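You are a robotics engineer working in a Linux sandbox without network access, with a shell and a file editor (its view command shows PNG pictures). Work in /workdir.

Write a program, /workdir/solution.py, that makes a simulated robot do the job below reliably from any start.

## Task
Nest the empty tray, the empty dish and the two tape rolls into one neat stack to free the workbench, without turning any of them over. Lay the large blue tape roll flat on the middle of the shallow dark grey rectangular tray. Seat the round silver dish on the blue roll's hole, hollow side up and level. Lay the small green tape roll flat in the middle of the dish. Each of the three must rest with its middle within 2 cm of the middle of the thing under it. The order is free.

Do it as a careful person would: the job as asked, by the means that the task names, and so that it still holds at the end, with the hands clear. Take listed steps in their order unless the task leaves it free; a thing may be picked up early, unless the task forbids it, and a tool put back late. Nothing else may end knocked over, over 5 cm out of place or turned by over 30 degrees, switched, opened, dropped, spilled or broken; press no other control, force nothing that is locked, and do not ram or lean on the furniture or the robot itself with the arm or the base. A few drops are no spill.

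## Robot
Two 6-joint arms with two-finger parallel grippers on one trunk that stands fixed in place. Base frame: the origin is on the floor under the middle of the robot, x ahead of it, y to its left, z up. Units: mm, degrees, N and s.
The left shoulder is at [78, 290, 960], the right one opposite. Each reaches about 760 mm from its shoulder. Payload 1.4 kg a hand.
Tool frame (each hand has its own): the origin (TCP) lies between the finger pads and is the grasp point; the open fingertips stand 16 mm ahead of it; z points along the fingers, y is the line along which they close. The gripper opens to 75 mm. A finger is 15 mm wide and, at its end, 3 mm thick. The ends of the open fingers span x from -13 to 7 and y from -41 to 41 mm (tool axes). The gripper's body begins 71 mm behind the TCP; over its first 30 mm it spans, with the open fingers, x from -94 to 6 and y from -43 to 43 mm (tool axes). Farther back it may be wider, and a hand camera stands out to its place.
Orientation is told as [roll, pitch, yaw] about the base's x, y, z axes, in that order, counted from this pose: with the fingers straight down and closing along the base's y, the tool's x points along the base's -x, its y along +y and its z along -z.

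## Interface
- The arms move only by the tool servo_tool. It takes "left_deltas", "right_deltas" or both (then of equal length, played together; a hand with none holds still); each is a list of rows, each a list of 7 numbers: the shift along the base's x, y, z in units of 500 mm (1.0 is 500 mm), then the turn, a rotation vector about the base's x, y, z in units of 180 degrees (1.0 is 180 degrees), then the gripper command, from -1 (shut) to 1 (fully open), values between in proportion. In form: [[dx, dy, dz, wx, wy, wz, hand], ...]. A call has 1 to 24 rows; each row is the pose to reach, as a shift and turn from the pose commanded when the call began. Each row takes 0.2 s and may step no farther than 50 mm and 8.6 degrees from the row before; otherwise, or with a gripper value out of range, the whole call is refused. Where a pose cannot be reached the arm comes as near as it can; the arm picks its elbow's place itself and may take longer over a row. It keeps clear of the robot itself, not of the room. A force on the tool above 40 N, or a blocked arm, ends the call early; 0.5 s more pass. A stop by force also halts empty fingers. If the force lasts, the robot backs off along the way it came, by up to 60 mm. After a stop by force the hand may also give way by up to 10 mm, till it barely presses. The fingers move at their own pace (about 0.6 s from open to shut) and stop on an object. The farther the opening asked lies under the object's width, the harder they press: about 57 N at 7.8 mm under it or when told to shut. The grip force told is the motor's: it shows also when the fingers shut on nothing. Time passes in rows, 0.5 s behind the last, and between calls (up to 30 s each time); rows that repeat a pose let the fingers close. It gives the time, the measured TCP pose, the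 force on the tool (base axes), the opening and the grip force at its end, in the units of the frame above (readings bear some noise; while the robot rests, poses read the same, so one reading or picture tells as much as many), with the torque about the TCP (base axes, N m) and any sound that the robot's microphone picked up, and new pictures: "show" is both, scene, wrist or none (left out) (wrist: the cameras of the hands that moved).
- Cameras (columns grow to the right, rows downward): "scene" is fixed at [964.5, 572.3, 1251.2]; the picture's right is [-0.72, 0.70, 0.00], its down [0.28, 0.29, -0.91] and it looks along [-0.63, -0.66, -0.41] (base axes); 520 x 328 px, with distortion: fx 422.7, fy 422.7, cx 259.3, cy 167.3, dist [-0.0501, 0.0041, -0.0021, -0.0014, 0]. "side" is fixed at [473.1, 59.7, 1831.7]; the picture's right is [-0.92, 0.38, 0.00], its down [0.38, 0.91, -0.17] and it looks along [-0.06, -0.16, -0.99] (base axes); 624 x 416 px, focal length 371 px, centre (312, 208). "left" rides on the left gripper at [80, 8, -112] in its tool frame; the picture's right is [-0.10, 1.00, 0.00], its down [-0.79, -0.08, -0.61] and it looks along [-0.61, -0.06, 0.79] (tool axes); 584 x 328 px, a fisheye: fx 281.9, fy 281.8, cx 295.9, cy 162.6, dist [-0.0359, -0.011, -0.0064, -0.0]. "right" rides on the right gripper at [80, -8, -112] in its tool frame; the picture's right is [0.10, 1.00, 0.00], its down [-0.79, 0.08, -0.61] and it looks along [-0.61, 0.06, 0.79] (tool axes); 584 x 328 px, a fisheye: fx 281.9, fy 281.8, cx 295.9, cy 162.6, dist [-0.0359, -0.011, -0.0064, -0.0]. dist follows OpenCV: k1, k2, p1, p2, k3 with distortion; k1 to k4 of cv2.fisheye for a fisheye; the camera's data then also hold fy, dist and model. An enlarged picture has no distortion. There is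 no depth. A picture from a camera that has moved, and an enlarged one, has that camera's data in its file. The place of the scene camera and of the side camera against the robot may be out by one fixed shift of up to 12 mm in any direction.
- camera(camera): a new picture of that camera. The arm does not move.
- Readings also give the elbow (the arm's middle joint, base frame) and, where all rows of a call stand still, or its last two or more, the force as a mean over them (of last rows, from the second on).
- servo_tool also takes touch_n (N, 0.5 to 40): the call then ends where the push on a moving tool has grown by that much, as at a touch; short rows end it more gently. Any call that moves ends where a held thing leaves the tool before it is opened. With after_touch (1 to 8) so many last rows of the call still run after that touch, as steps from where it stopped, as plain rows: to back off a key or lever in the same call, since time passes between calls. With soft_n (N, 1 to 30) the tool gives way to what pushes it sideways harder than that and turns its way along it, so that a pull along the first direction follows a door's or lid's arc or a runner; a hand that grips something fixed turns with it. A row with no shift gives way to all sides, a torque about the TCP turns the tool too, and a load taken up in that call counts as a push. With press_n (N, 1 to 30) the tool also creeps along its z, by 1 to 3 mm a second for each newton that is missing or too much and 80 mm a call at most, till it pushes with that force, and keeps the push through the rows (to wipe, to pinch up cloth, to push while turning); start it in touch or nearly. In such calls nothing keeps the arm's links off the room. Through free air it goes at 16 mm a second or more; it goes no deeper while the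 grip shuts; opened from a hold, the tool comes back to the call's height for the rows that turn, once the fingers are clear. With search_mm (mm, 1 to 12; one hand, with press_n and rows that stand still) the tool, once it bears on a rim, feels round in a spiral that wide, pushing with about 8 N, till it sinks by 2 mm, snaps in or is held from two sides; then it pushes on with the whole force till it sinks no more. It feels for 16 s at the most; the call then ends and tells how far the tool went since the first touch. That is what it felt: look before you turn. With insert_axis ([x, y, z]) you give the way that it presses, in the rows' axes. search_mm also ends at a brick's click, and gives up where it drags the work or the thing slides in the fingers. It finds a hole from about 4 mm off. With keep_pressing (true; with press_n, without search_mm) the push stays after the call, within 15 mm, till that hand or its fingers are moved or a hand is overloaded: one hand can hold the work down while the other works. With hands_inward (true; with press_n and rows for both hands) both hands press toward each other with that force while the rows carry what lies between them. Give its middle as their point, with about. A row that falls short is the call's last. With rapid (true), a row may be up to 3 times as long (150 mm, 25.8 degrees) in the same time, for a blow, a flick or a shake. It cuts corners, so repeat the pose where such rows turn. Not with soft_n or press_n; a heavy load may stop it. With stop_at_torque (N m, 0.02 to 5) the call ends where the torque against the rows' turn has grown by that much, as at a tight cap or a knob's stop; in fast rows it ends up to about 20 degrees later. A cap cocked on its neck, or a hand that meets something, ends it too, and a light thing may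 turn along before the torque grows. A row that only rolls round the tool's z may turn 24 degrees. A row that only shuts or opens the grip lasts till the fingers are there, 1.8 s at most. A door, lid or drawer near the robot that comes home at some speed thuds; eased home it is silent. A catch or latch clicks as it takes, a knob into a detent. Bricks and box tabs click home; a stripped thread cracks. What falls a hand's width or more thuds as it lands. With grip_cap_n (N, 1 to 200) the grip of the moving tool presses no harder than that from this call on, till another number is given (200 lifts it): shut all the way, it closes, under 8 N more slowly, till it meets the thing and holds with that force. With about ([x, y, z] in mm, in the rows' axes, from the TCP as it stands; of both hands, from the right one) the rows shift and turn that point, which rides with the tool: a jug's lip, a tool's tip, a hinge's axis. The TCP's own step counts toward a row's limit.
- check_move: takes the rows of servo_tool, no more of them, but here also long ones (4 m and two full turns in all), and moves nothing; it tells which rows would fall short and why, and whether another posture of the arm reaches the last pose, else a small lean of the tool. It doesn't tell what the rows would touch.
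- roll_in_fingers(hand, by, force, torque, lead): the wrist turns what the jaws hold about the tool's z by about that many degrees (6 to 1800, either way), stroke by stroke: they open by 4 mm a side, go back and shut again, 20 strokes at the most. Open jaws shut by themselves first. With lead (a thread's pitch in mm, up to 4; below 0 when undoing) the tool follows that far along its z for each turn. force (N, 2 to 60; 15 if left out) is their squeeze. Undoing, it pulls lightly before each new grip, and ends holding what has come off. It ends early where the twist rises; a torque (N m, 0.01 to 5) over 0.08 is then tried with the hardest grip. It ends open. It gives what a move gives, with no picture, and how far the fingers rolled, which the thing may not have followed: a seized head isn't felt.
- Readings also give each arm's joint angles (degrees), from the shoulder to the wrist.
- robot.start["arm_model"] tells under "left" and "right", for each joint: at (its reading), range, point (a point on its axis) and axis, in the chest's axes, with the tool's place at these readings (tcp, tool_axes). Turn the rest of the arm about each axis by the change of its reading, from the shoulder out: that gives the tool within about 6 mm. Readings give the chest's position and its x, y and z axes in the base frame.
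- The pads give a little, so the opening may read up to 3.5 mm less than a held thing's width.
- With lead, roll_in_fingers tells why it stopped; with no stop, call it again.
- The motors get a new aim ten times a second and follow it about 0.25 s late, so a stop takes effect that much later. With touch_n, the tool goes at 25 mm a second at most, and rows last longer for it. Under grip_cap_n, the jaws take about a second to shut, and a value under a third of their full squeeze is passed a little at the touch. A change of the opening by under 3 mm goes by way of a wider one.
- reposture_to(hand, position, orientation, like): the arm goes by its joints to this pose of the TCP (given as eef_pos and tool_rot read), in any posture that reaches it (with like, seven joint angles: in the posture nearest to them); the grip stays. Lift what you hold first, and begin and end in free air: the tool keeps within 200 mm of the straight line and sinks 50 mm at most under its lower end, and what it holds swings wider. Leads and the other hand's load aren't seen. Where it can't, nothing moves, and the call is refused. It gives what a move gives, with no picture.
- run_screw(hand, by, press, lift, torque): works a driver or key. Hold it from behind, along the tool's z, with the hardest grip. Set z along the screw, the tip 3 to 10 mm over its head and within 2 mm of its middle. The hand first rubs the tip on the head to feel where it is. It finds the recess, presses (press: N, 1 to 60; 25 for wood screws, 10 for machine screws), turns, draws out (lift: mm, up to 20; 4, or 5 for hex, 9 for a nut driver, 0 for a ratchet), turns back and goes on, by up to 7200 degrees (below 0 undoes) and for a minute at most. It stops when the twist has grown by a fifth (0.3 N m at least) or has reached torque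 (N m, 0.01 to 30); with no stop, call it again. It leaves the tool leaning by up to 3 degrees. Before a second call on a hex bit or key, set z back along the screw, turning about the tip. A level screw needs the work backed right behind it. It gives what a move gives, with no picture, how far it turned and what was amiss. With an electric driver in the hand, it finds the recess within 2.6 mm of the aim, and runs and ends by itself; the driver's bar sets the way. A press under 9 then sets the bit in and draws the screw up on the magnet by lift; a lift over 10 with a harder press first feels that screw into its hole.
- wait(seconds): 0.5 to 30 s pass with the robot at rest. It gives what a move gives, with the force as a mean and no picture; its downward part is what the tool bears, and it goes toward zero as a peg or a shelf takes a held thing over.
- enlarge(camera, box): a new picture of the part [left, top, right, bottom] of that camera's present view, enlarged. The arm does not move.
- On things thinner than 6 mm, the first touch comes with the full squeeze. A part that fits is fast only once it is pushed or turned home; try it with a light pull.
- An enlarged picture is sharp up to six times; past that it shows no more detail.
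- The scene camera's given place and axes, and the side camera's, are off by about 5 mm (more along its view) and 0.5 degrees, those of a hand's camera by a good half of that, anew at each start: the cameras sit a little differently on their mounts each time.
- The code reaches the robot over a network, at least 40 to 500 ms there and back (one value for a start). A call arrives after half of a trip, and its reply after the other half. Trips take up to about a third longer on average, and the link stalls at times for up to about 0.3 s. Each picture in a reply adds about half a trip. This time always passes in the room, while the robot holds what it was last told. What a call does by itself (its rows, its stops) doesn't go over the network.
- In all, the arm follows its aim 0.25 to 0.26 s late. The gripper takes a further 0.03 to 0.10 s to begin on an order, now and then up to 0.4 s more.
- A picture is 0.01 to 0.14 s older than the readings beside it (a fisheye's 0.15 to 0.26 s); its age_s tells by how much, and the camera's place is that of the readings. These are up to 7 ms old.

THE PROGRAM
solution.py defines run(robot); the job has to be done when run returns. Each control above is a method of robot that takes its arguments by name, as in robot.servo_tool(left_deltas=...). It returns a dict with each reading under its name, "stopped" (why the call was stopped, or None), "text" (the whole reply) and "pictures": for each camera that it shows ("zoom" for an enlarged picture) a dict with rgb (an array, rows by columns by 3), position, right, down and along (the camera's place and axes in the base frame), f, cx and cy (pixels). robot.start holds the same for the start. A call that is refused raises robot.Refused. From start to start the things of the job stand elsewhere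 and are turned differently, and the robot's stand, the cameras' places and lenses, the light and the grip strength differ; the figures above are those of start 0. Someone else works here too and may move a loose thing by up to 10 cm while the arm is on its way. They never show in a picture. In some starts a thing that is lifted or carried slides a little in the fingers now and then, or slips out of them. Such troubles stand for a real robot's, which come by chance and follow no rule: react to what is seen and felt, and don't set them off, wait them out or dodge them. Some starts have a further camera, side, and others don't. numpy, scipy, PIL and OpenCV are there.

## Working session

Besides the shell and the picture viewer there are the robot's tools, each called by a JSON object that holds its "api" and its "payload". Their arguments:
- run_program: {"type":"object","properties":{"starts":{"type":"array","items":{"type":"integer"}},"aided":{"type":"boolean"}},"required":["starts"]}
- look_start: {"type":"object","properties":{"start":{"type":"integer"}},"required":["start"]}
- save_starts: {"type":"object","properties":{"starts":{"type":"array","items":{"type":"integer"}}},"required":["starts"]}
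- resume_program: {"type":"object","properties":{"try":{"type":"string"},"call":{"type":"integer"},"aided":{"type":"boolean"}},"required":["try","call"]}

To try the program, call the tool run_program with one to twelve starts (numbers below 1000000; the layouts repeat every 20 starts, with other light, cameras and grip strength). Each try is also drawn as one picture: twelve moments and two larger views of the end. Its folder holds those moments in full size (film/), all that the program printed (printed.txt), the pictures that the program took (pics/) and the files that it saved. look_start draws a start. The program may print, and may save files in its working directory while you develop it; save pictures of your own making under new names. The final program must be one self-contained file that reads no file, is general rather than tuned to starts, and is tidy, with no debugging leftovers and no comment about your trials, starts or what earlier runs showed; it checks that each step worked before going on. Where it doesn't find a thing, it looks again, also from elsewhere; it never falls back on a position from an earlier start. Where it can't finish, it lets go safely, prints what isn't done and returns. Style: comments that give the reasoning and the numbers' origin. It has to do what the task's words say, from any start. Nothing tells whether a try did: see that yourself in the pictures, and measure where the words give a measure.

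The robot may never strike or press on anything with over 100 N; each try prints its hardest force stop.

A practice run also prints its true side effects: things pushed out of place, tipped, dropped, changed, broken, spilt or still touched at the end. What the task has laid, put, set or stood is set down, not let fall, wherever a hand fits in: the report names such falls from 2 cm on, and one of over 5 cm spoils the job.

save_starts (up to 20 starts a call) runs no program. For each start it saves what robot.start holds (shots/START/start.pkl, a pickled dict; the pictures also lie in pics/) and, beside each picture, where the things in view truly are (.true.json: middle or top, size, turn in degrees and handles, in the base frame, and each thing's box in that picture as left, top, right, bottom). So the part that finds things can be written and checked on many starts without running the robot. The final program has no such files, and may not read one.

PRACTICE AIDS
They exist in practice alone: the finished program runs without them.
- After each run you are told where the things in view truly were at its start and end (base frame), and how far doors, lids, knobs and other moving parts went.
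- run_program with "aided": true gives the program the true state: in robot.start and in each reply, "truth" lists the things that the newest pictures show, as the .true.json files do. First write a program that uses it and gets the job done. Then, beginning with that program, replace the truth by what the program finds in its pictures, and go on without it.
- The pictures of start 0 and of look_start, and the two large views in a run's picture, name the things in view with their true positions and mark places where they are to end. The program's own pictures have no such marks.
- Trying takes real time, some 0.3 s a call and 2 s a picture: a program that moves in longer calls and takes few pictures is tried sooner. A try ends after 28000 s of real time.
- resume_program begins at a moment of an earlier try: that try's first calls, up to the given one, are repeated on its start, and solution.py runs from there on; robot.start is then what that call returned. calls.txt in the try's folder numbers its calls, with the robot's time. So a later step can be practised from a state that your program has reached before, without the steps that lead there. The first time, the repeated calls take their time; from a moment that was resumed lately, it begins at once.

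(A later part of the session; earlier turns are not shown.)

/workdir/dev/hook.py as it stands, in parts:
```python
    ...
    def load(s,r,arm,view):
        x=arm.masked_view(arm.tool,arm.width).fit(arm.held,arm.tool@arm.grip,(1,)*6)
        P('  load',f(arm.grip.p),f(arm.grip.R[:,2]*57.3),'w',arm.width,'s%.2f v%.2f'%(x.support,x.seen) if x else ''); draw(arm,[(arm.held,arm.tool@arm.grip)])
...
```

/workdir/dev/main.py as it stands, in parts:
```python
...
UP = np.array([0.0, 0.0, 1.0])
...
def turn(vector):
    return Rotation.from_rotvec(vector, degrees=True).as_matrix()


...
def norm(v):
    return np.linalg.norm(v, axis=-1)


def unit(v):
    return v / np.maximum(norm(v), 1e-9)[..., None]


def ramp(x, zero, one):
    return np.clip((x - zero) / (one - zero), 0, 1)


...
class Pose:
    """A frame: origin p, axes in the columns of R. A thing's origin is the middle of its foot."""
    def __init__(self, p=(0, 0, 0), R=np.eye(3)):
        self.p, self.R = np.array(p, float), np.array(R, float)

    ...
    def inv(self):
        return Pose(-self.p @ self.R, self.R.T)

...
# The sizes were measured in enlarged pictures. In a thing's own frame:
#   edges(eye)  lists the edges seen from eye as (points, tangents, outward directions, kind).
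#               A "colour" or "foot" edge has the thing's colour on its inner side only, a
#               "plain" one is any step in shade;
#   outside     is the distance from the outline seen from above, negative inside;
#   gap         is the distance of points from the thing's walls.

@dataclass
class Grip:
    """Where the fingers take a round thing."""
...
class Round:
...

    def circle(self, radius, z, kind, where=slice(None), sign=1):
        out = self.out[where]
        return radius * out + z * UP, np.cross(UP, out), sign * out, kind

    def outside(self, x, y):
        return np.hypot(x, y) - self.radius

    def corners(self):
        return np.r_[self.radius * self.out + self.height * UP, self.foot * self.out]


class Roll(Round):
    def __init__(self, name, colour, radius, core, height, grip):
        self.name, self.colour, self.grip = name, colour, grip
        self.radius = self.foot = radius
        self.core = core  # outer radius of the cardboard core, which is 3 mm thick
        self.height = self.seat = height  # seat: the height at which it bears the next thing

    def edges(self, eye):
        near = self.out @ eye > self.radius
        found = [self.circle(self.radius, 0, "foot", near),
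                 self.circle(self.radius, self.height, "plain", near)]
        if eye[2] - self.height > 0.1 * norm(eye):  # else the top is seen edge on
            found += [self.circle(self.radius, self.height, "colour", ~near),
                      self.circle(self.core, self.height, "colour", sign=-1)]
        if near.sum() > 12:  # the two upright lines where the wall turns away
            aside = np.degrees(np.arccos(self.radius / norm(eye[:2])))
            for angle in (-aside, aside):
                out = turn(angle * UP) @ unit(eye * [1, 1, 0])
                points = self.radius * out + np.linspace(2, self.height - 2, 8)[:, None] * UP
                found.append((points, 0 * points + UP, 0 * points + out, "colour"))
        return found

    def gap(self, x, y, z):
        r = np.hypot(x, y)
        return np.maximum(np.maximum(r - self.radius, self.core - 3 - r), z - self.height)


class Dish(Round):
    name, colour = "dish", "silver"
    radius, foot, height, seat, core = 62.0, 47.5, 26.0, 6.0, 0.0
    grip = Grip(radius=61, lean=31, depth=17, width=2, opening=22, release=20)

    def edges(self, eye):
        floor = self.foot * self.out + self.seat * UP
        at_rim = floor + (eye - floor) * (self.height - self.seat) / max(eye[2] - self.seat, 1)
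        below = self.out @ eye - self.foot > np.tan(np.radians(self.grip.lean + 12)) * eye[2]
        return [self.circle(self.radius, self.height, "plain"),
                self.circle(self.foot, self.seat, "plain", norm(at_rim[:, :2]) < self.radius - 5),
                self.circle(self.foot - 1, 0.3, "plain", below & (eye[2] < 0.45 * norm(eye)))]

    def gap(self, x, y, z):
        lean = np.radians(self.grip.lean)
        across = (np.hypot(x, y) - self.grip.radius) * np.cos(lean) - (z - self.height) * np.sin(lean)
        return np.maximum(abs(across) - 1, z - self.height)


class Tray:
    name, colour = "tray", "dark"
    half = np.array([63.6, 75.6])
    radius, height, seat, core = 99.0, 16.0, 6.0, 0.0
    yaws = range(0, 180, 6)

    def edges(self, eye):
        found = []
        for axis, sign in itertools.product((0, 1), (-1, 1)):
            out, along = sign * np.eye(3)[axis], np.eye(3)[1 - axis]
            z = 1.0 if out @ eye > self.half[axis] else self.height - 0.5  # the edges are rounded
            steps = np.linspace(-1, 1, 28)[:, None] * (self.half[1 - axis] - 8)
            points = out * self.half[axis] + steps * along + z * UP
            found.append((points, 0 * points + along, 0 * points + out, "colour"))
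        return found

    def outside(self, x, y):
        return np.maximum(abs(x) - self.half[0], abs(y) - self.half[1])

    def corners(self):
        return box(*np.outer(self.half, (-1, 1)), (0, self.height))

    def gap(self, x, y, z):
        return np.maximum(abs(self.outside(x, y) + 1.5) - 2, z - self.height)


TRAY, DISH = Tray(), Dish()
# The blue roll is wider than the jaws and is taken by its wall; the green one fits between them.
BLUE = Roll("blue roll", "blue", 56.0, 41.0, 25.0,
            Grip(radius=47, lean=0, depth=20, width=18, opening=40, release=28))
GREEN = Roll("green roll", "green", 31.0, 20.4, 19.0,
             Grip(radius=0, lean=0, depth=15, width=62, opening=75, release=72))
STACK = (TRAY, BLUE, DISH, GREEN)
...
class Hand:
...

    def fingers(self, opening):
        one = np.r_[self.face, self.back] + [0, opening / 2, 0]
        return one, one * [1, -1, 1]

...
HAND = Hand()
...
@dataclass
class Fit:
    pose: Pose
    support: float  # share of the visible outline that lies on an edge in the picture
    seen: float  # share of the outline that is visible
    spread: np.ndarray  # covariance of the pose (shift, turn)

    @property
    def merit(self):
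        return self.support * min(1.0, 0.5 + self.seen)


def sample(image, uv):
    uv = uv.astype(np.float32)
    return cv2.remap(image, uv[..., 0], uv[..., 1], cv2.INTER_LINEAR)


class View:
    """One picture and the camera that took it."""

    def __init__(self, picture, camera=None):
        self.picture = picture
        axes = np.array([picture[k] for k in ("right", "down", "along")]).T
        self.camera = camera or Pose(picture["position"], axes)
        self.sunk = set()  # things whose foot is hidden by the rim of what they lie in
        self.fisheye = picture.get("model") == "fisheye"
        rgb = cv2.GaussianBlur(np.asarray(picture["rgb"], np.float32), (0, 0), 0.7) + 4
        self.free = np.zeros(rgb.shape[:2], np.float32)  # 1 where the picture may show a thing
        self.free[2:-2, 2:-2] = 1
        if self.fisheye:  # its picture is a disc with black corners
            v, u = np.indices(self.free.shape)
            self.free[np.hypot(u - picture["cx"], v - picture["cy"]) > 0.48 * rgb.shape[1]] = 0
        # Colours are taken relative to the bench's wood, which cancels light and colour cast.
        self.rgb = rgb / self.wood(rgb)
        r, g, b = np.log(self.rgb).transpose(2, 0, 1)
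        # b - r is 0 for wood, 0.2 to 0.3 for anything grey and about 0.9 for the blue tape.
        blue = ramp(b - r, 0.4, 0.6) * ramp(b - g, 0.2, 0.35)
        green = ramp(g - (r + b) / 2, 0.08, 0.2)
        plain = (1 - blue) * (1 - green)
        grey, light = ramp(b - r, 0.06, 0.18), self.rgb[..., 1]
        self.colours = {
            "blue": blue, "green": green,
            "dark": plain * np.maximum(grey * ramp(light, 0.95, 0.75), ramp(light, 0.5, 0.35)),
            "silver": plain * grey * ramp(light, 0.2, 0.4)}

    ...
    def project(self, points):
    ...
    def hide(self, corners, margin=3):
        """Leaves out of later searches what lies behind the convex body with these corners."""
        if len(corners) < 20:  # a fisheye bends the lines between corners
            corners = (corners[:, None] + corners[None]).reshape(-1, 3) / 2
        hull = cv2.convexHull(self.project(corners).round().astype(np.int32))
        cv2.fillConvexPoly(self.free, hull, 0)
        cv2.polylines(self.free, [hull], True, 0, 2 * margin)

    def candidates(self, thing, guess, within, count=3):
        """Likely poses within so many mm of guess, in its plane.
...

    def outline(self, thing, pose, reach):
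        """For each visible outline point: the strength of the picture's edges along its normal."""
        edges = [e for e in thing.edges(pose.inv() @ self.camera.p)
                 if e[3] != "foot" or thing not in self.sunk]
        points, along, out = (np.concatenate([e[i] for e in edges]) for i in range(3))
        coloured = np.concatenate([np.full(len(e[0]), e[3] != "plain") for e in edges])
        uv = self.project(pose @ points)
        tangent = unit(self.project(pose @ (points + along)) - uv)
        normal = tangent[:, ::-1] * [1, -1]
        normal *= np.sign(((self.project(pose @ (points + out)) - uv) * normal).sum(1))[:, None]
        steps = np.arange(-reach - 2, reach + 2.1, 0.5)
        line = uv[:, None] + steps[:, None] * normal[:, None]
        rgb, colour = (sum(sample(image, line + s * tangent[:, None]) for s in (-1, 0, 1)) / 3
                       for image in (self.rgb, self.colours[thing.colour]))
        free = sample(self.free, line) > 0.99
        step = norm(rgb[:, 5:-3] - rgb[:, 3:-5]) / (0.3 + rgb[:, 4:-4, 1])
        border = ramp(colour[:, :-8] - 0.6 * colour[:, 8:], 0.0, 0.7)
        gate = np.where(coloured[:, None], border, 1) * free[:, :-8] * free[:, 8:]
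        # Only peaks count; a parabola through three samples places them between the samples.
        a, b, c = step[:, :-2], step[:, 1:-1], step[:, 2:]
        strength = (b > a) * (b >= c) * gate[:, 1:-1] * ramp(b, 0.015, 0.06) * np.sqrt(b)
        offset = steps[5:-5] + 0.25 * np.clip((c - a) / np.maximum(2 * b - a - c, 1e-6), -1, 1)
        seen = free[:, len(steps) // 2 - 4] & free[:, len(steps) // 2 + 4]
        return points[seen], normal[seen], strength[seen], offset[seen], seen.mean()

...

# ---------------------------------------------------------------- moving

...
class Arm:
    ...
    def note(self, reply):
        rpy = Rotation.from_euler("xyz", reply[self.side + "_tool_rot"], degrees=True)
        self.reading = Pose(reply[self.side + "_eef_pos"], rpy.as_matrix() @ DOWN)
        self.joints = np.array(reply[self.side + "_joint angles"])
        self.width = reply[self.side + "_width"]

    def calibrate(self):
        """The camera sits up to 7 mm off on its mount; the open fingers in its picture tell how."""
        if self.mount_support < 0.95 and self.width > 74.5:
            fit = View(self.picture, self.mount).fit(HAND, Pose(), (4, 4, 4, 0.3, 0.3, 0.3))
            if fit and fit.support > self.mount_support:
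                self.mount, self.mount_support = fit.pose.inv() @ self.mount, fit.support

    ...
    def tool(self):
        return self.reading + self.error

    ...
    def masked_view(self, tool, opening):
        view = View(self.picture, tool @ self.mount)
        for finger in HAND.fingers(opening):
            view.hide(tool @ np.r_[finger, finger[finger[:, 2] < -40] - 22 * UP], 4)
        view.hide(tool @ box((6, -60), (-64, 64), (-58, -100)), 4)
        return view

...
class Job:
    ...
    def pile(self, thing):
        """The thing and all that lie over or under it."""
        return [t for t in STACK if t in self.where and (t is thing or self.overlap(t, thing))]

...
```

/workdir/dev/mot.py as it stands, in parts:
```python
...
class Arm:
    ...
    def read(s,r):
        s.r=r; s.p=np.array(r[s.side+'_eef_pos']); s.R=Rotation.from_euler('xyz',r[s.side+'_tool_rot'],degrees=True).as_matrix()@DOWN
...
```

```bash
cd /workdir/dev && cp main.py main_v2.py && cat > ed.py <<'E'
s=open('/workdir/dev/main.py').read()
def rep(a,b,n=1):
    global s
    assert s.count(a)==n,(s.count(a),a)
    s=s.replace(a,b)
def cut(a,b,new):
    global s
    assert s.count(a)==1,(s.count(a),a)
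    i=s.index(a); j=s.index(b,i); s=s[:i]+new+s[j:]
def save(): open('/workdir/dev/main.py','w').write(s)
E
python3 - <<'E'
from ed import *
cut("#   edges(eye)  lists","#   outside ",'''#   edges(eye)  lists the edges seen from eye as (points, tangents, outward directions); the
#               thing's colour lies on the inner side of each;
''')
cut("    def circle(self","    def outside",'''    def circle(self, radius, z, where=slice(None), sign=1):
        out = self.out[where]
        return radius * out + z * UP, np.cross(UP, out), sign * out

''')
rep('''@dataclass
class Grip:''','''def line(a, b, out, count):
    points = np.linspace(a, b, count)
    return points, 0 * points + unit(b - a), 0 * points + out


@dataclass
class Grip:''')
rep("def __init__(self, name, colour, radius, core, height, grip):\n        self.name, self.colour, self.grip = name, colour, grip","def __init__(self, name, colour, radius, core, height, weight, grip):\n        self.name, self.colour, self.weight, self.grip = name, colour, weight, grip")
rep("56.0, 41.0, 25.0,","56.0, 41.0, 25.0, 1.0,")
rep("31.0, 20.4, 19.0,","31.0, 20.4, 19.0, 0.2,")
rep("radius, foot, height, seat, core = 62.0, 47.5, 26.0, 6.0, 0.0","radius, foot, height, seat, core, weight = 62.0, 47.5, 26.0, 6.0, 0.0, 1.6")
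cut('        found = [self.circle(self.radius, 0, "foot"',"        return found",'''        found = [self.circle(self.radius, 0, near), self.circle(self.radius, self.height, near)]
        if eye[2] - self.height > 0.05 * norm(eye):  # else the top is seen edge on
            found += [self.circle(self.radius, self.height, ~near),
                      self.circle(self.core, self.height, sign=-1)]
        if near.sum() > 12:  # the two upright lines where the wall turns away
            aside = np.degrees(np.arccos(self.radius / norm(eye[:2])))
            for angle in (-aside, aside):
                out = turn(angle * UP) @ unit(eye * [1, 1, 0])
                found.append(line(self.radius * out + 2 * UP, self.radius * out + (self.height - 2) * UP, out, 8))
''')
cut("        below = self.out @ eye - self.foot","    def gap",'''        return [self.circle(self.radius, self.height),
                self.circle(self.foot, self.seat, norm(at_rim[:, :2]) < self.radius - 5)]

''')
cut("            z = 1.0 if out @ eye > self.half[axis]","        return found",'''            end = along * (self.half[1 - axis] - 8)  # the corners are rounded
            # A near wall shows its foot and the inner edge of its rim, a far one the outer edge
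            # of its rim and where it meets the floor.
            near = out @ eye > self.half[axis]
            for inset, z in self.NEAR if near else self.FAR:
                middle = out * (self.half[axis] - inset) + z * UP
                found.append(line(middle - end, middle + end, out, 20))
''')
rep("    yaws = range(0, 180, 6)\n","    yaws = range(0, 180, 6)\n    NEAR, FAR = ((0, 1), (3, 15.5)), ((0, 15.5), (3, 6))\n")
cut("        found = []\n        for i, (a, b) in enumerate(self._lines)","    def fingers",'''        return [line(a, b, np.sign(((0, -a[1], 0), (0, a[1], 0), (0, a[1], 0), UP)[i % 4]),
                     6 if i % 4 == 3 else 12) for i, (a, b) in enumerate(self._lines)]

''')
cut("class Fit:","def sample",'''class Fit:
    poses: dict  # by thing
    support: float  # share of the visible outline that lies on an edge in the picture
    seen: float  # share of the outline that is visible
    spread: np.ndarray  # covariance of the shift and turn
    surprise: float  # how far height and lean are from the guess, in standard deviations

    @property
    def merit(self):
        """Above 0.75 for a true fit that is half in view; wrong ones stay under 0.6."""
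        return self.support * min(1.0, 0.6 + self.seen) - 0.006 * self.surprise ** 2


def best_of(fits):
    return max((fit for fit in fits if fit), key=lambda fit: fit.merit, default=None)


def doubt(across, height, lean, heading):
    """The covariance of a pose that may be off by so much."""
    return np.diag(np.square([across, across, height, lean, lean, heading], dtype=float))


def carried(poses, thing, pose):
    """The poses, moved as one so that thing comes to pose."""
    move = pose @ poses[thing].inv()
    return {t: move @ p for t, p in poses.items()}


''')
rep("        self.sunk = set()  # things whose foot is hidden by the rim of what they lie in\n","        self.cover = {}  # poses of things that may hide others\n")
cut("    def outline(self, thing, pose, reach):","# ---------------------------------------------------------------- moving",'''    def outline(self, thing, poses, reach):
        """For each point of the outline: the strength of the picture's edges along its normal."""
        pose, eye = poses[thing], self.camera.p
        points, along, out = map(np.concatenate, zip(*thing.edges(pose.inv() @ eye)))
        points, along, out = pose @ points, along @ pose.R.T, out @ pose.R.T
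        uv = self.project(points)
        tangent = unit(self.project(points + along) - uv)
        normal = tangent[:, ::-1] * [1, -1]
        normal *= np.sign(((self.project(points + out) - uv) * normal).sum(1))[:, None]
        steps = np.arange(-reach - 2, reach + 2.1, 0.5)
        across = uv[:, None] + steps[:, None] * normal[:, None]
        rgb, colour = (sum(sample(image, across + s * tangent[:, None]) for s in (-1, 0, 1)) / 3
                       for image in (self.rgb, self.colours[thing.colour]))
        free = sample(self.free, across) > 0.99
        step = norm(rgb[:, 5:-3] - rgb[:, 3:-5]) / (0.3 + rgb[:, 4:-4, 1])
        gate = ramp(colour[:, :-8] - 0.6 * colour[:, 8:], 0.0, 0.7) * free[:, :-8] * free[:, 8:]
        # Only peaks count; a parabola through three samples places them between the samples.
        a, b, c = step[:, :-2], step[:, 1:-1], step[:, 2:]
        strength = (b > a) * (b >= c) * gate[:, 1:-1] * ramp(b, 0.015, 0.06) * np.sqrt(b)
        offset = steps[5:-5] + 0.25 * np.clip((c - a) / np.maximum(2 * b - a - c, 1e-6), -1, 1)
        seen = free[:, len(steps) // 2 - 4] & free[:, len(steps) // 2 + 4]
        rays = points + np.arange(1, min(norm(eye - pose.p) - 20, 220), 3)[:, None, None] * unit(eye - points)
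        for other, at in (self.cover | poses).items():
            if other is not thing and norm(at.p - pose.p) < 260:
                x, y, z = (at.inv() @ rays).T
                seen &= np.maximum(other.gap(x, y, z), -z).min(1) > 1.2
        return seen, points[seen], normal[seen], strength[seen], offset[seen]

    def fit(self, guess, covariance):
        """Moves the things in guess as one, until their outlines lie on the picture's edges."""
        poses, first, prior = guess, next(iter(guess)), np.linalg.inv(covariance)
        px_per_mm = self.picture["f"] / norm(guess[first].p - self.camera.p)
        for reach in np.geomspace(np.clip(7 * px_per_mm, 4, 12), 2.5, 7):
            seen, points, normal, strength, offset = map(np.concatenate, zip(
                *(self.outline(thing, poses, round(2 * reach) / 2) for thing in poses)))
            if len(points) < 15:
                return None
            best = (strength * np.exp(-(offset / reach) ** 2)).argmax(1)
            rows = np.arange(len(points))
            miss, found = offset[rows, best], strength[rows, best] > 0.05
            pose, uv = poses[first], self.project(points)
            slope = np.array([((self.project((pose + d) @ pose.inv() @ points) - uv) * normal).sum(1)
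                              for d in 0.1 * np.eye(6)]).T * 10
            back, change = guess[first] - pose, np.zeros(6)
            for _ in range(4):
                # Neighbouring points err alike, so each counts as good to 1.5 px only.
                weight = found / (1 + ((miss - slope @ change) / (0.4 * reach)) ** 2) ** 2 / 1.5 ** 2
                spread = np.linalg.inv(slope.T * weight @ slope + prior)
                change = spread @ (slope.T @ (weight * miss) + prior @ back)
            poses = carried(poses, first, pose + change)
        on_edge = found & (abs(miss - slope @ change) < np.clip(0.8 * px_per_mm, 0.8, 1.5))
        off = (change - back)[2:5]
        return Fit(poses, on_edge.mean(), seen.mean(), spread, np.sqrt(off @ prior[2:5, 2:5] @ off))

    def find(self, guess, within, covariance):
        """The best fit of the things in guess, wherever one of them shows within so many mm."""
        return best_of(self.fit(carried(guess, thing, pose), covariance)
                       for thing in guess for pose in self.candidates(thing, guess[thing], within))


''')
rep("fit(HAND, Pose(), (4, 4, 4, 0.3, 0.3, 0.3))","fit({HAND: Pose()}, doubt(4, 4, 0.3, 0.3))")
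rep("fit.pose.inv() @ self.mount","fit.poses[HAND].inv() @ self.mount")
save()
E
cat > g1.py <<'E'
# residuals per kind of tray edge, and colour statistics, from logged looks
import pickle,glob,sys
from main import *
np.set_printoptions(precision=2,suppress=True,linewidth=190)
T={t.name:t for t in STACK}
N={TRAY:'antistatic tray',BLUE:'masking tape',DISH:'screw dish',GREEN:'insulating tape'}
class Rb: pass
def cases(*pats):
    for path in sorted(sum((glob.glob('../runs/'+p) for p in pats),[])):
        L=pickle.load(open(path+'/log.pkl','rb')); r=Rb(); r.start=L[0][2]; j=Job(r)
        for s in pickle.load(open(path+'/snaps.pkl','rb')):
            if s['call']>=len(L): continue
            rep=L[s['call']][2]; a=j.arms[s['side']=='right']; a.note(rep); a.picture=rep['pictures'][a.side]; a.error=s['error']; a.mount=Pose(*s['mount'])
            a.held=T.get(s['held']); a.grip=s['grip'] and Pose(*s['grip']); j.where={T[n]:Pose(*p) for n,p in s['where'].items()}; j.flat={T[n] for n in s['flat']}
            r.servo_tool=lambda **k:rep
            tr={t:x for t in STACK for x in rep.get('truth',[]) if x['name']==N[t]}
            yield path[8:],s,j,a,tr
if __name__=='__main__':
    res=[[] for _ in range(4)]; col={}
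    for name,s,j,a,tr in cases('007*','008_start[0256]'):
        if s['fresh'] or s['target'] not in('tray','blue roll') or not a.held: continue
        v=a.masked_view(a.tool,a.width); v.hide(a.tool@a.grip@a.held.corners()); v.cover=j.where
        g={t:j.where[t] for t in j.pile(TRAY)}
        f=v.fit(g,doubt(5,4,2,2))
        if not f: continue
        seen,pts,nrm,st,off=v.outline(TRAY,f.poses,4); loc=f.poses[TRAY].inv()@pts
        b=st.argmax(1); m=off[np.arange(len(b)),b]; sg=st.max(1); mm=norm(pts-v.camera.p)/282
        inset=-TRAY.outside(loc[:,0],loc[:,1]); line_=''
        for k,(i,z) in enumerate(TRAY.NEAR+TRAY.FAR):
            w=(abs(inset-i)<0.1)&(abs(loc[:,2]-z)<0.1)
            if w.sum()>3 and (sg[w]>.05).any(): res[k].append((np.median((m*mm)[w&(sg>.05)]),(sg[w]>.05).mean(),np.median(sg[w])))
        r,gg,b=np.log(v.rgb).transpose(2,0,1); im=np.dstack([b-r,b-gg,v.rgb[...,1]])
        col.setdefault((name,a.side),[[],[]])
        col[name,a.side][0]+=list(sample(im,(v.project(pts)-4*nrm)[None])[0])
        pb=a.tool@a.grip if a.held is BLUE else f.poses[BLUE]; e=unit((pb.inv()@v.camera.p)*[1,1,0])
        col[name,a.side][1]+=list(sample(im,v.project(pb@np.array([turn(x*UP)@e*rr+z*UP for x in range(-40,41,5) for rr,z in((56,18),(52,25))]))[None])[0])
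    for r in res: print(len(r),np.percentile(r,[20,50,80],axis=0).T.ravel())
    for k,(t,b) in col.items(): print(k,'tray',np.percentile(t,[50,95],axis=0).T.ravel(),'blue',np.percentile(b,[10,50],axis=0).T.ravel())
E
python3 g1.py
```

```text
39 [-0.11 -0.01  0.14  0.97  1.    1.    0.22  0.25  0.39]
40 [0.01 0.41 1.28 0.66 0.92 1.   0.13 0.19 0.24]
38 [-0.25  0.01  0.07  0.94  1.    1.    0.19  0.63  0.72]
38 [-0.19  0.33  1.05  0.47  0.82  1.    0.04  0.19  0.23]
('007_start1', 'right') tray [0.3  0.33 0.18 0.21 0.25 0.37] blue [1.08 1.2  0.65 0.69 0.21 0.27]
('007_start1', 'left') tray [0.33 1.21 0.21 0.73 0.16 0.35] blue [1.06 1.27 0.66 0.72 0.11 0.16]
('008_start0', 'right') tray [0.32 0.48 0.19 0.3  0.25 0.37] blue [0.62 1.11 0.42 0.67 0.26 0.35]
('008_start0', 'left') tray [0.34 0.84 0.23 0.55 0.19 0.33] blue [1.15 1.25 0.69 0.73 0.17 0.2 ]
('008_start2', 'right') tray [0.3  0.51 0.18 0.33 0.24 0.44] blue [0.73 1.12 0.5  0.67 0.26 0.35]
('008_start2', 'left') tray [0.4  0.82 0.24 0.54 0.2  0.28] blue [1.08 1.22 0.63 0.72 0.13 0.18]
('008_start5', 'right') tray [0.33 0.42 0.21 0.26 0.24 0.37] blue [1.01 1.19 0.63 0.69 0.17 0.24]
('008_start5', 'left') tray [0.38 0.78 0.23 0.46 0.2  0.33] blue [1.06 1.22 0.63 0.71 0.13 0.18]
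('008_start6', 'right') tray [0.35 0.42 0.22 0.26 0.25 0.41] blue [0.85 1.15 0.57 0.69 0.31 0.42]
('008_start6', 'left') tray [0.36 0.94 0.22 0.61 0.21 0.34] blue [0.93 1.29 0.61 0.75 0.11 0.22]
```

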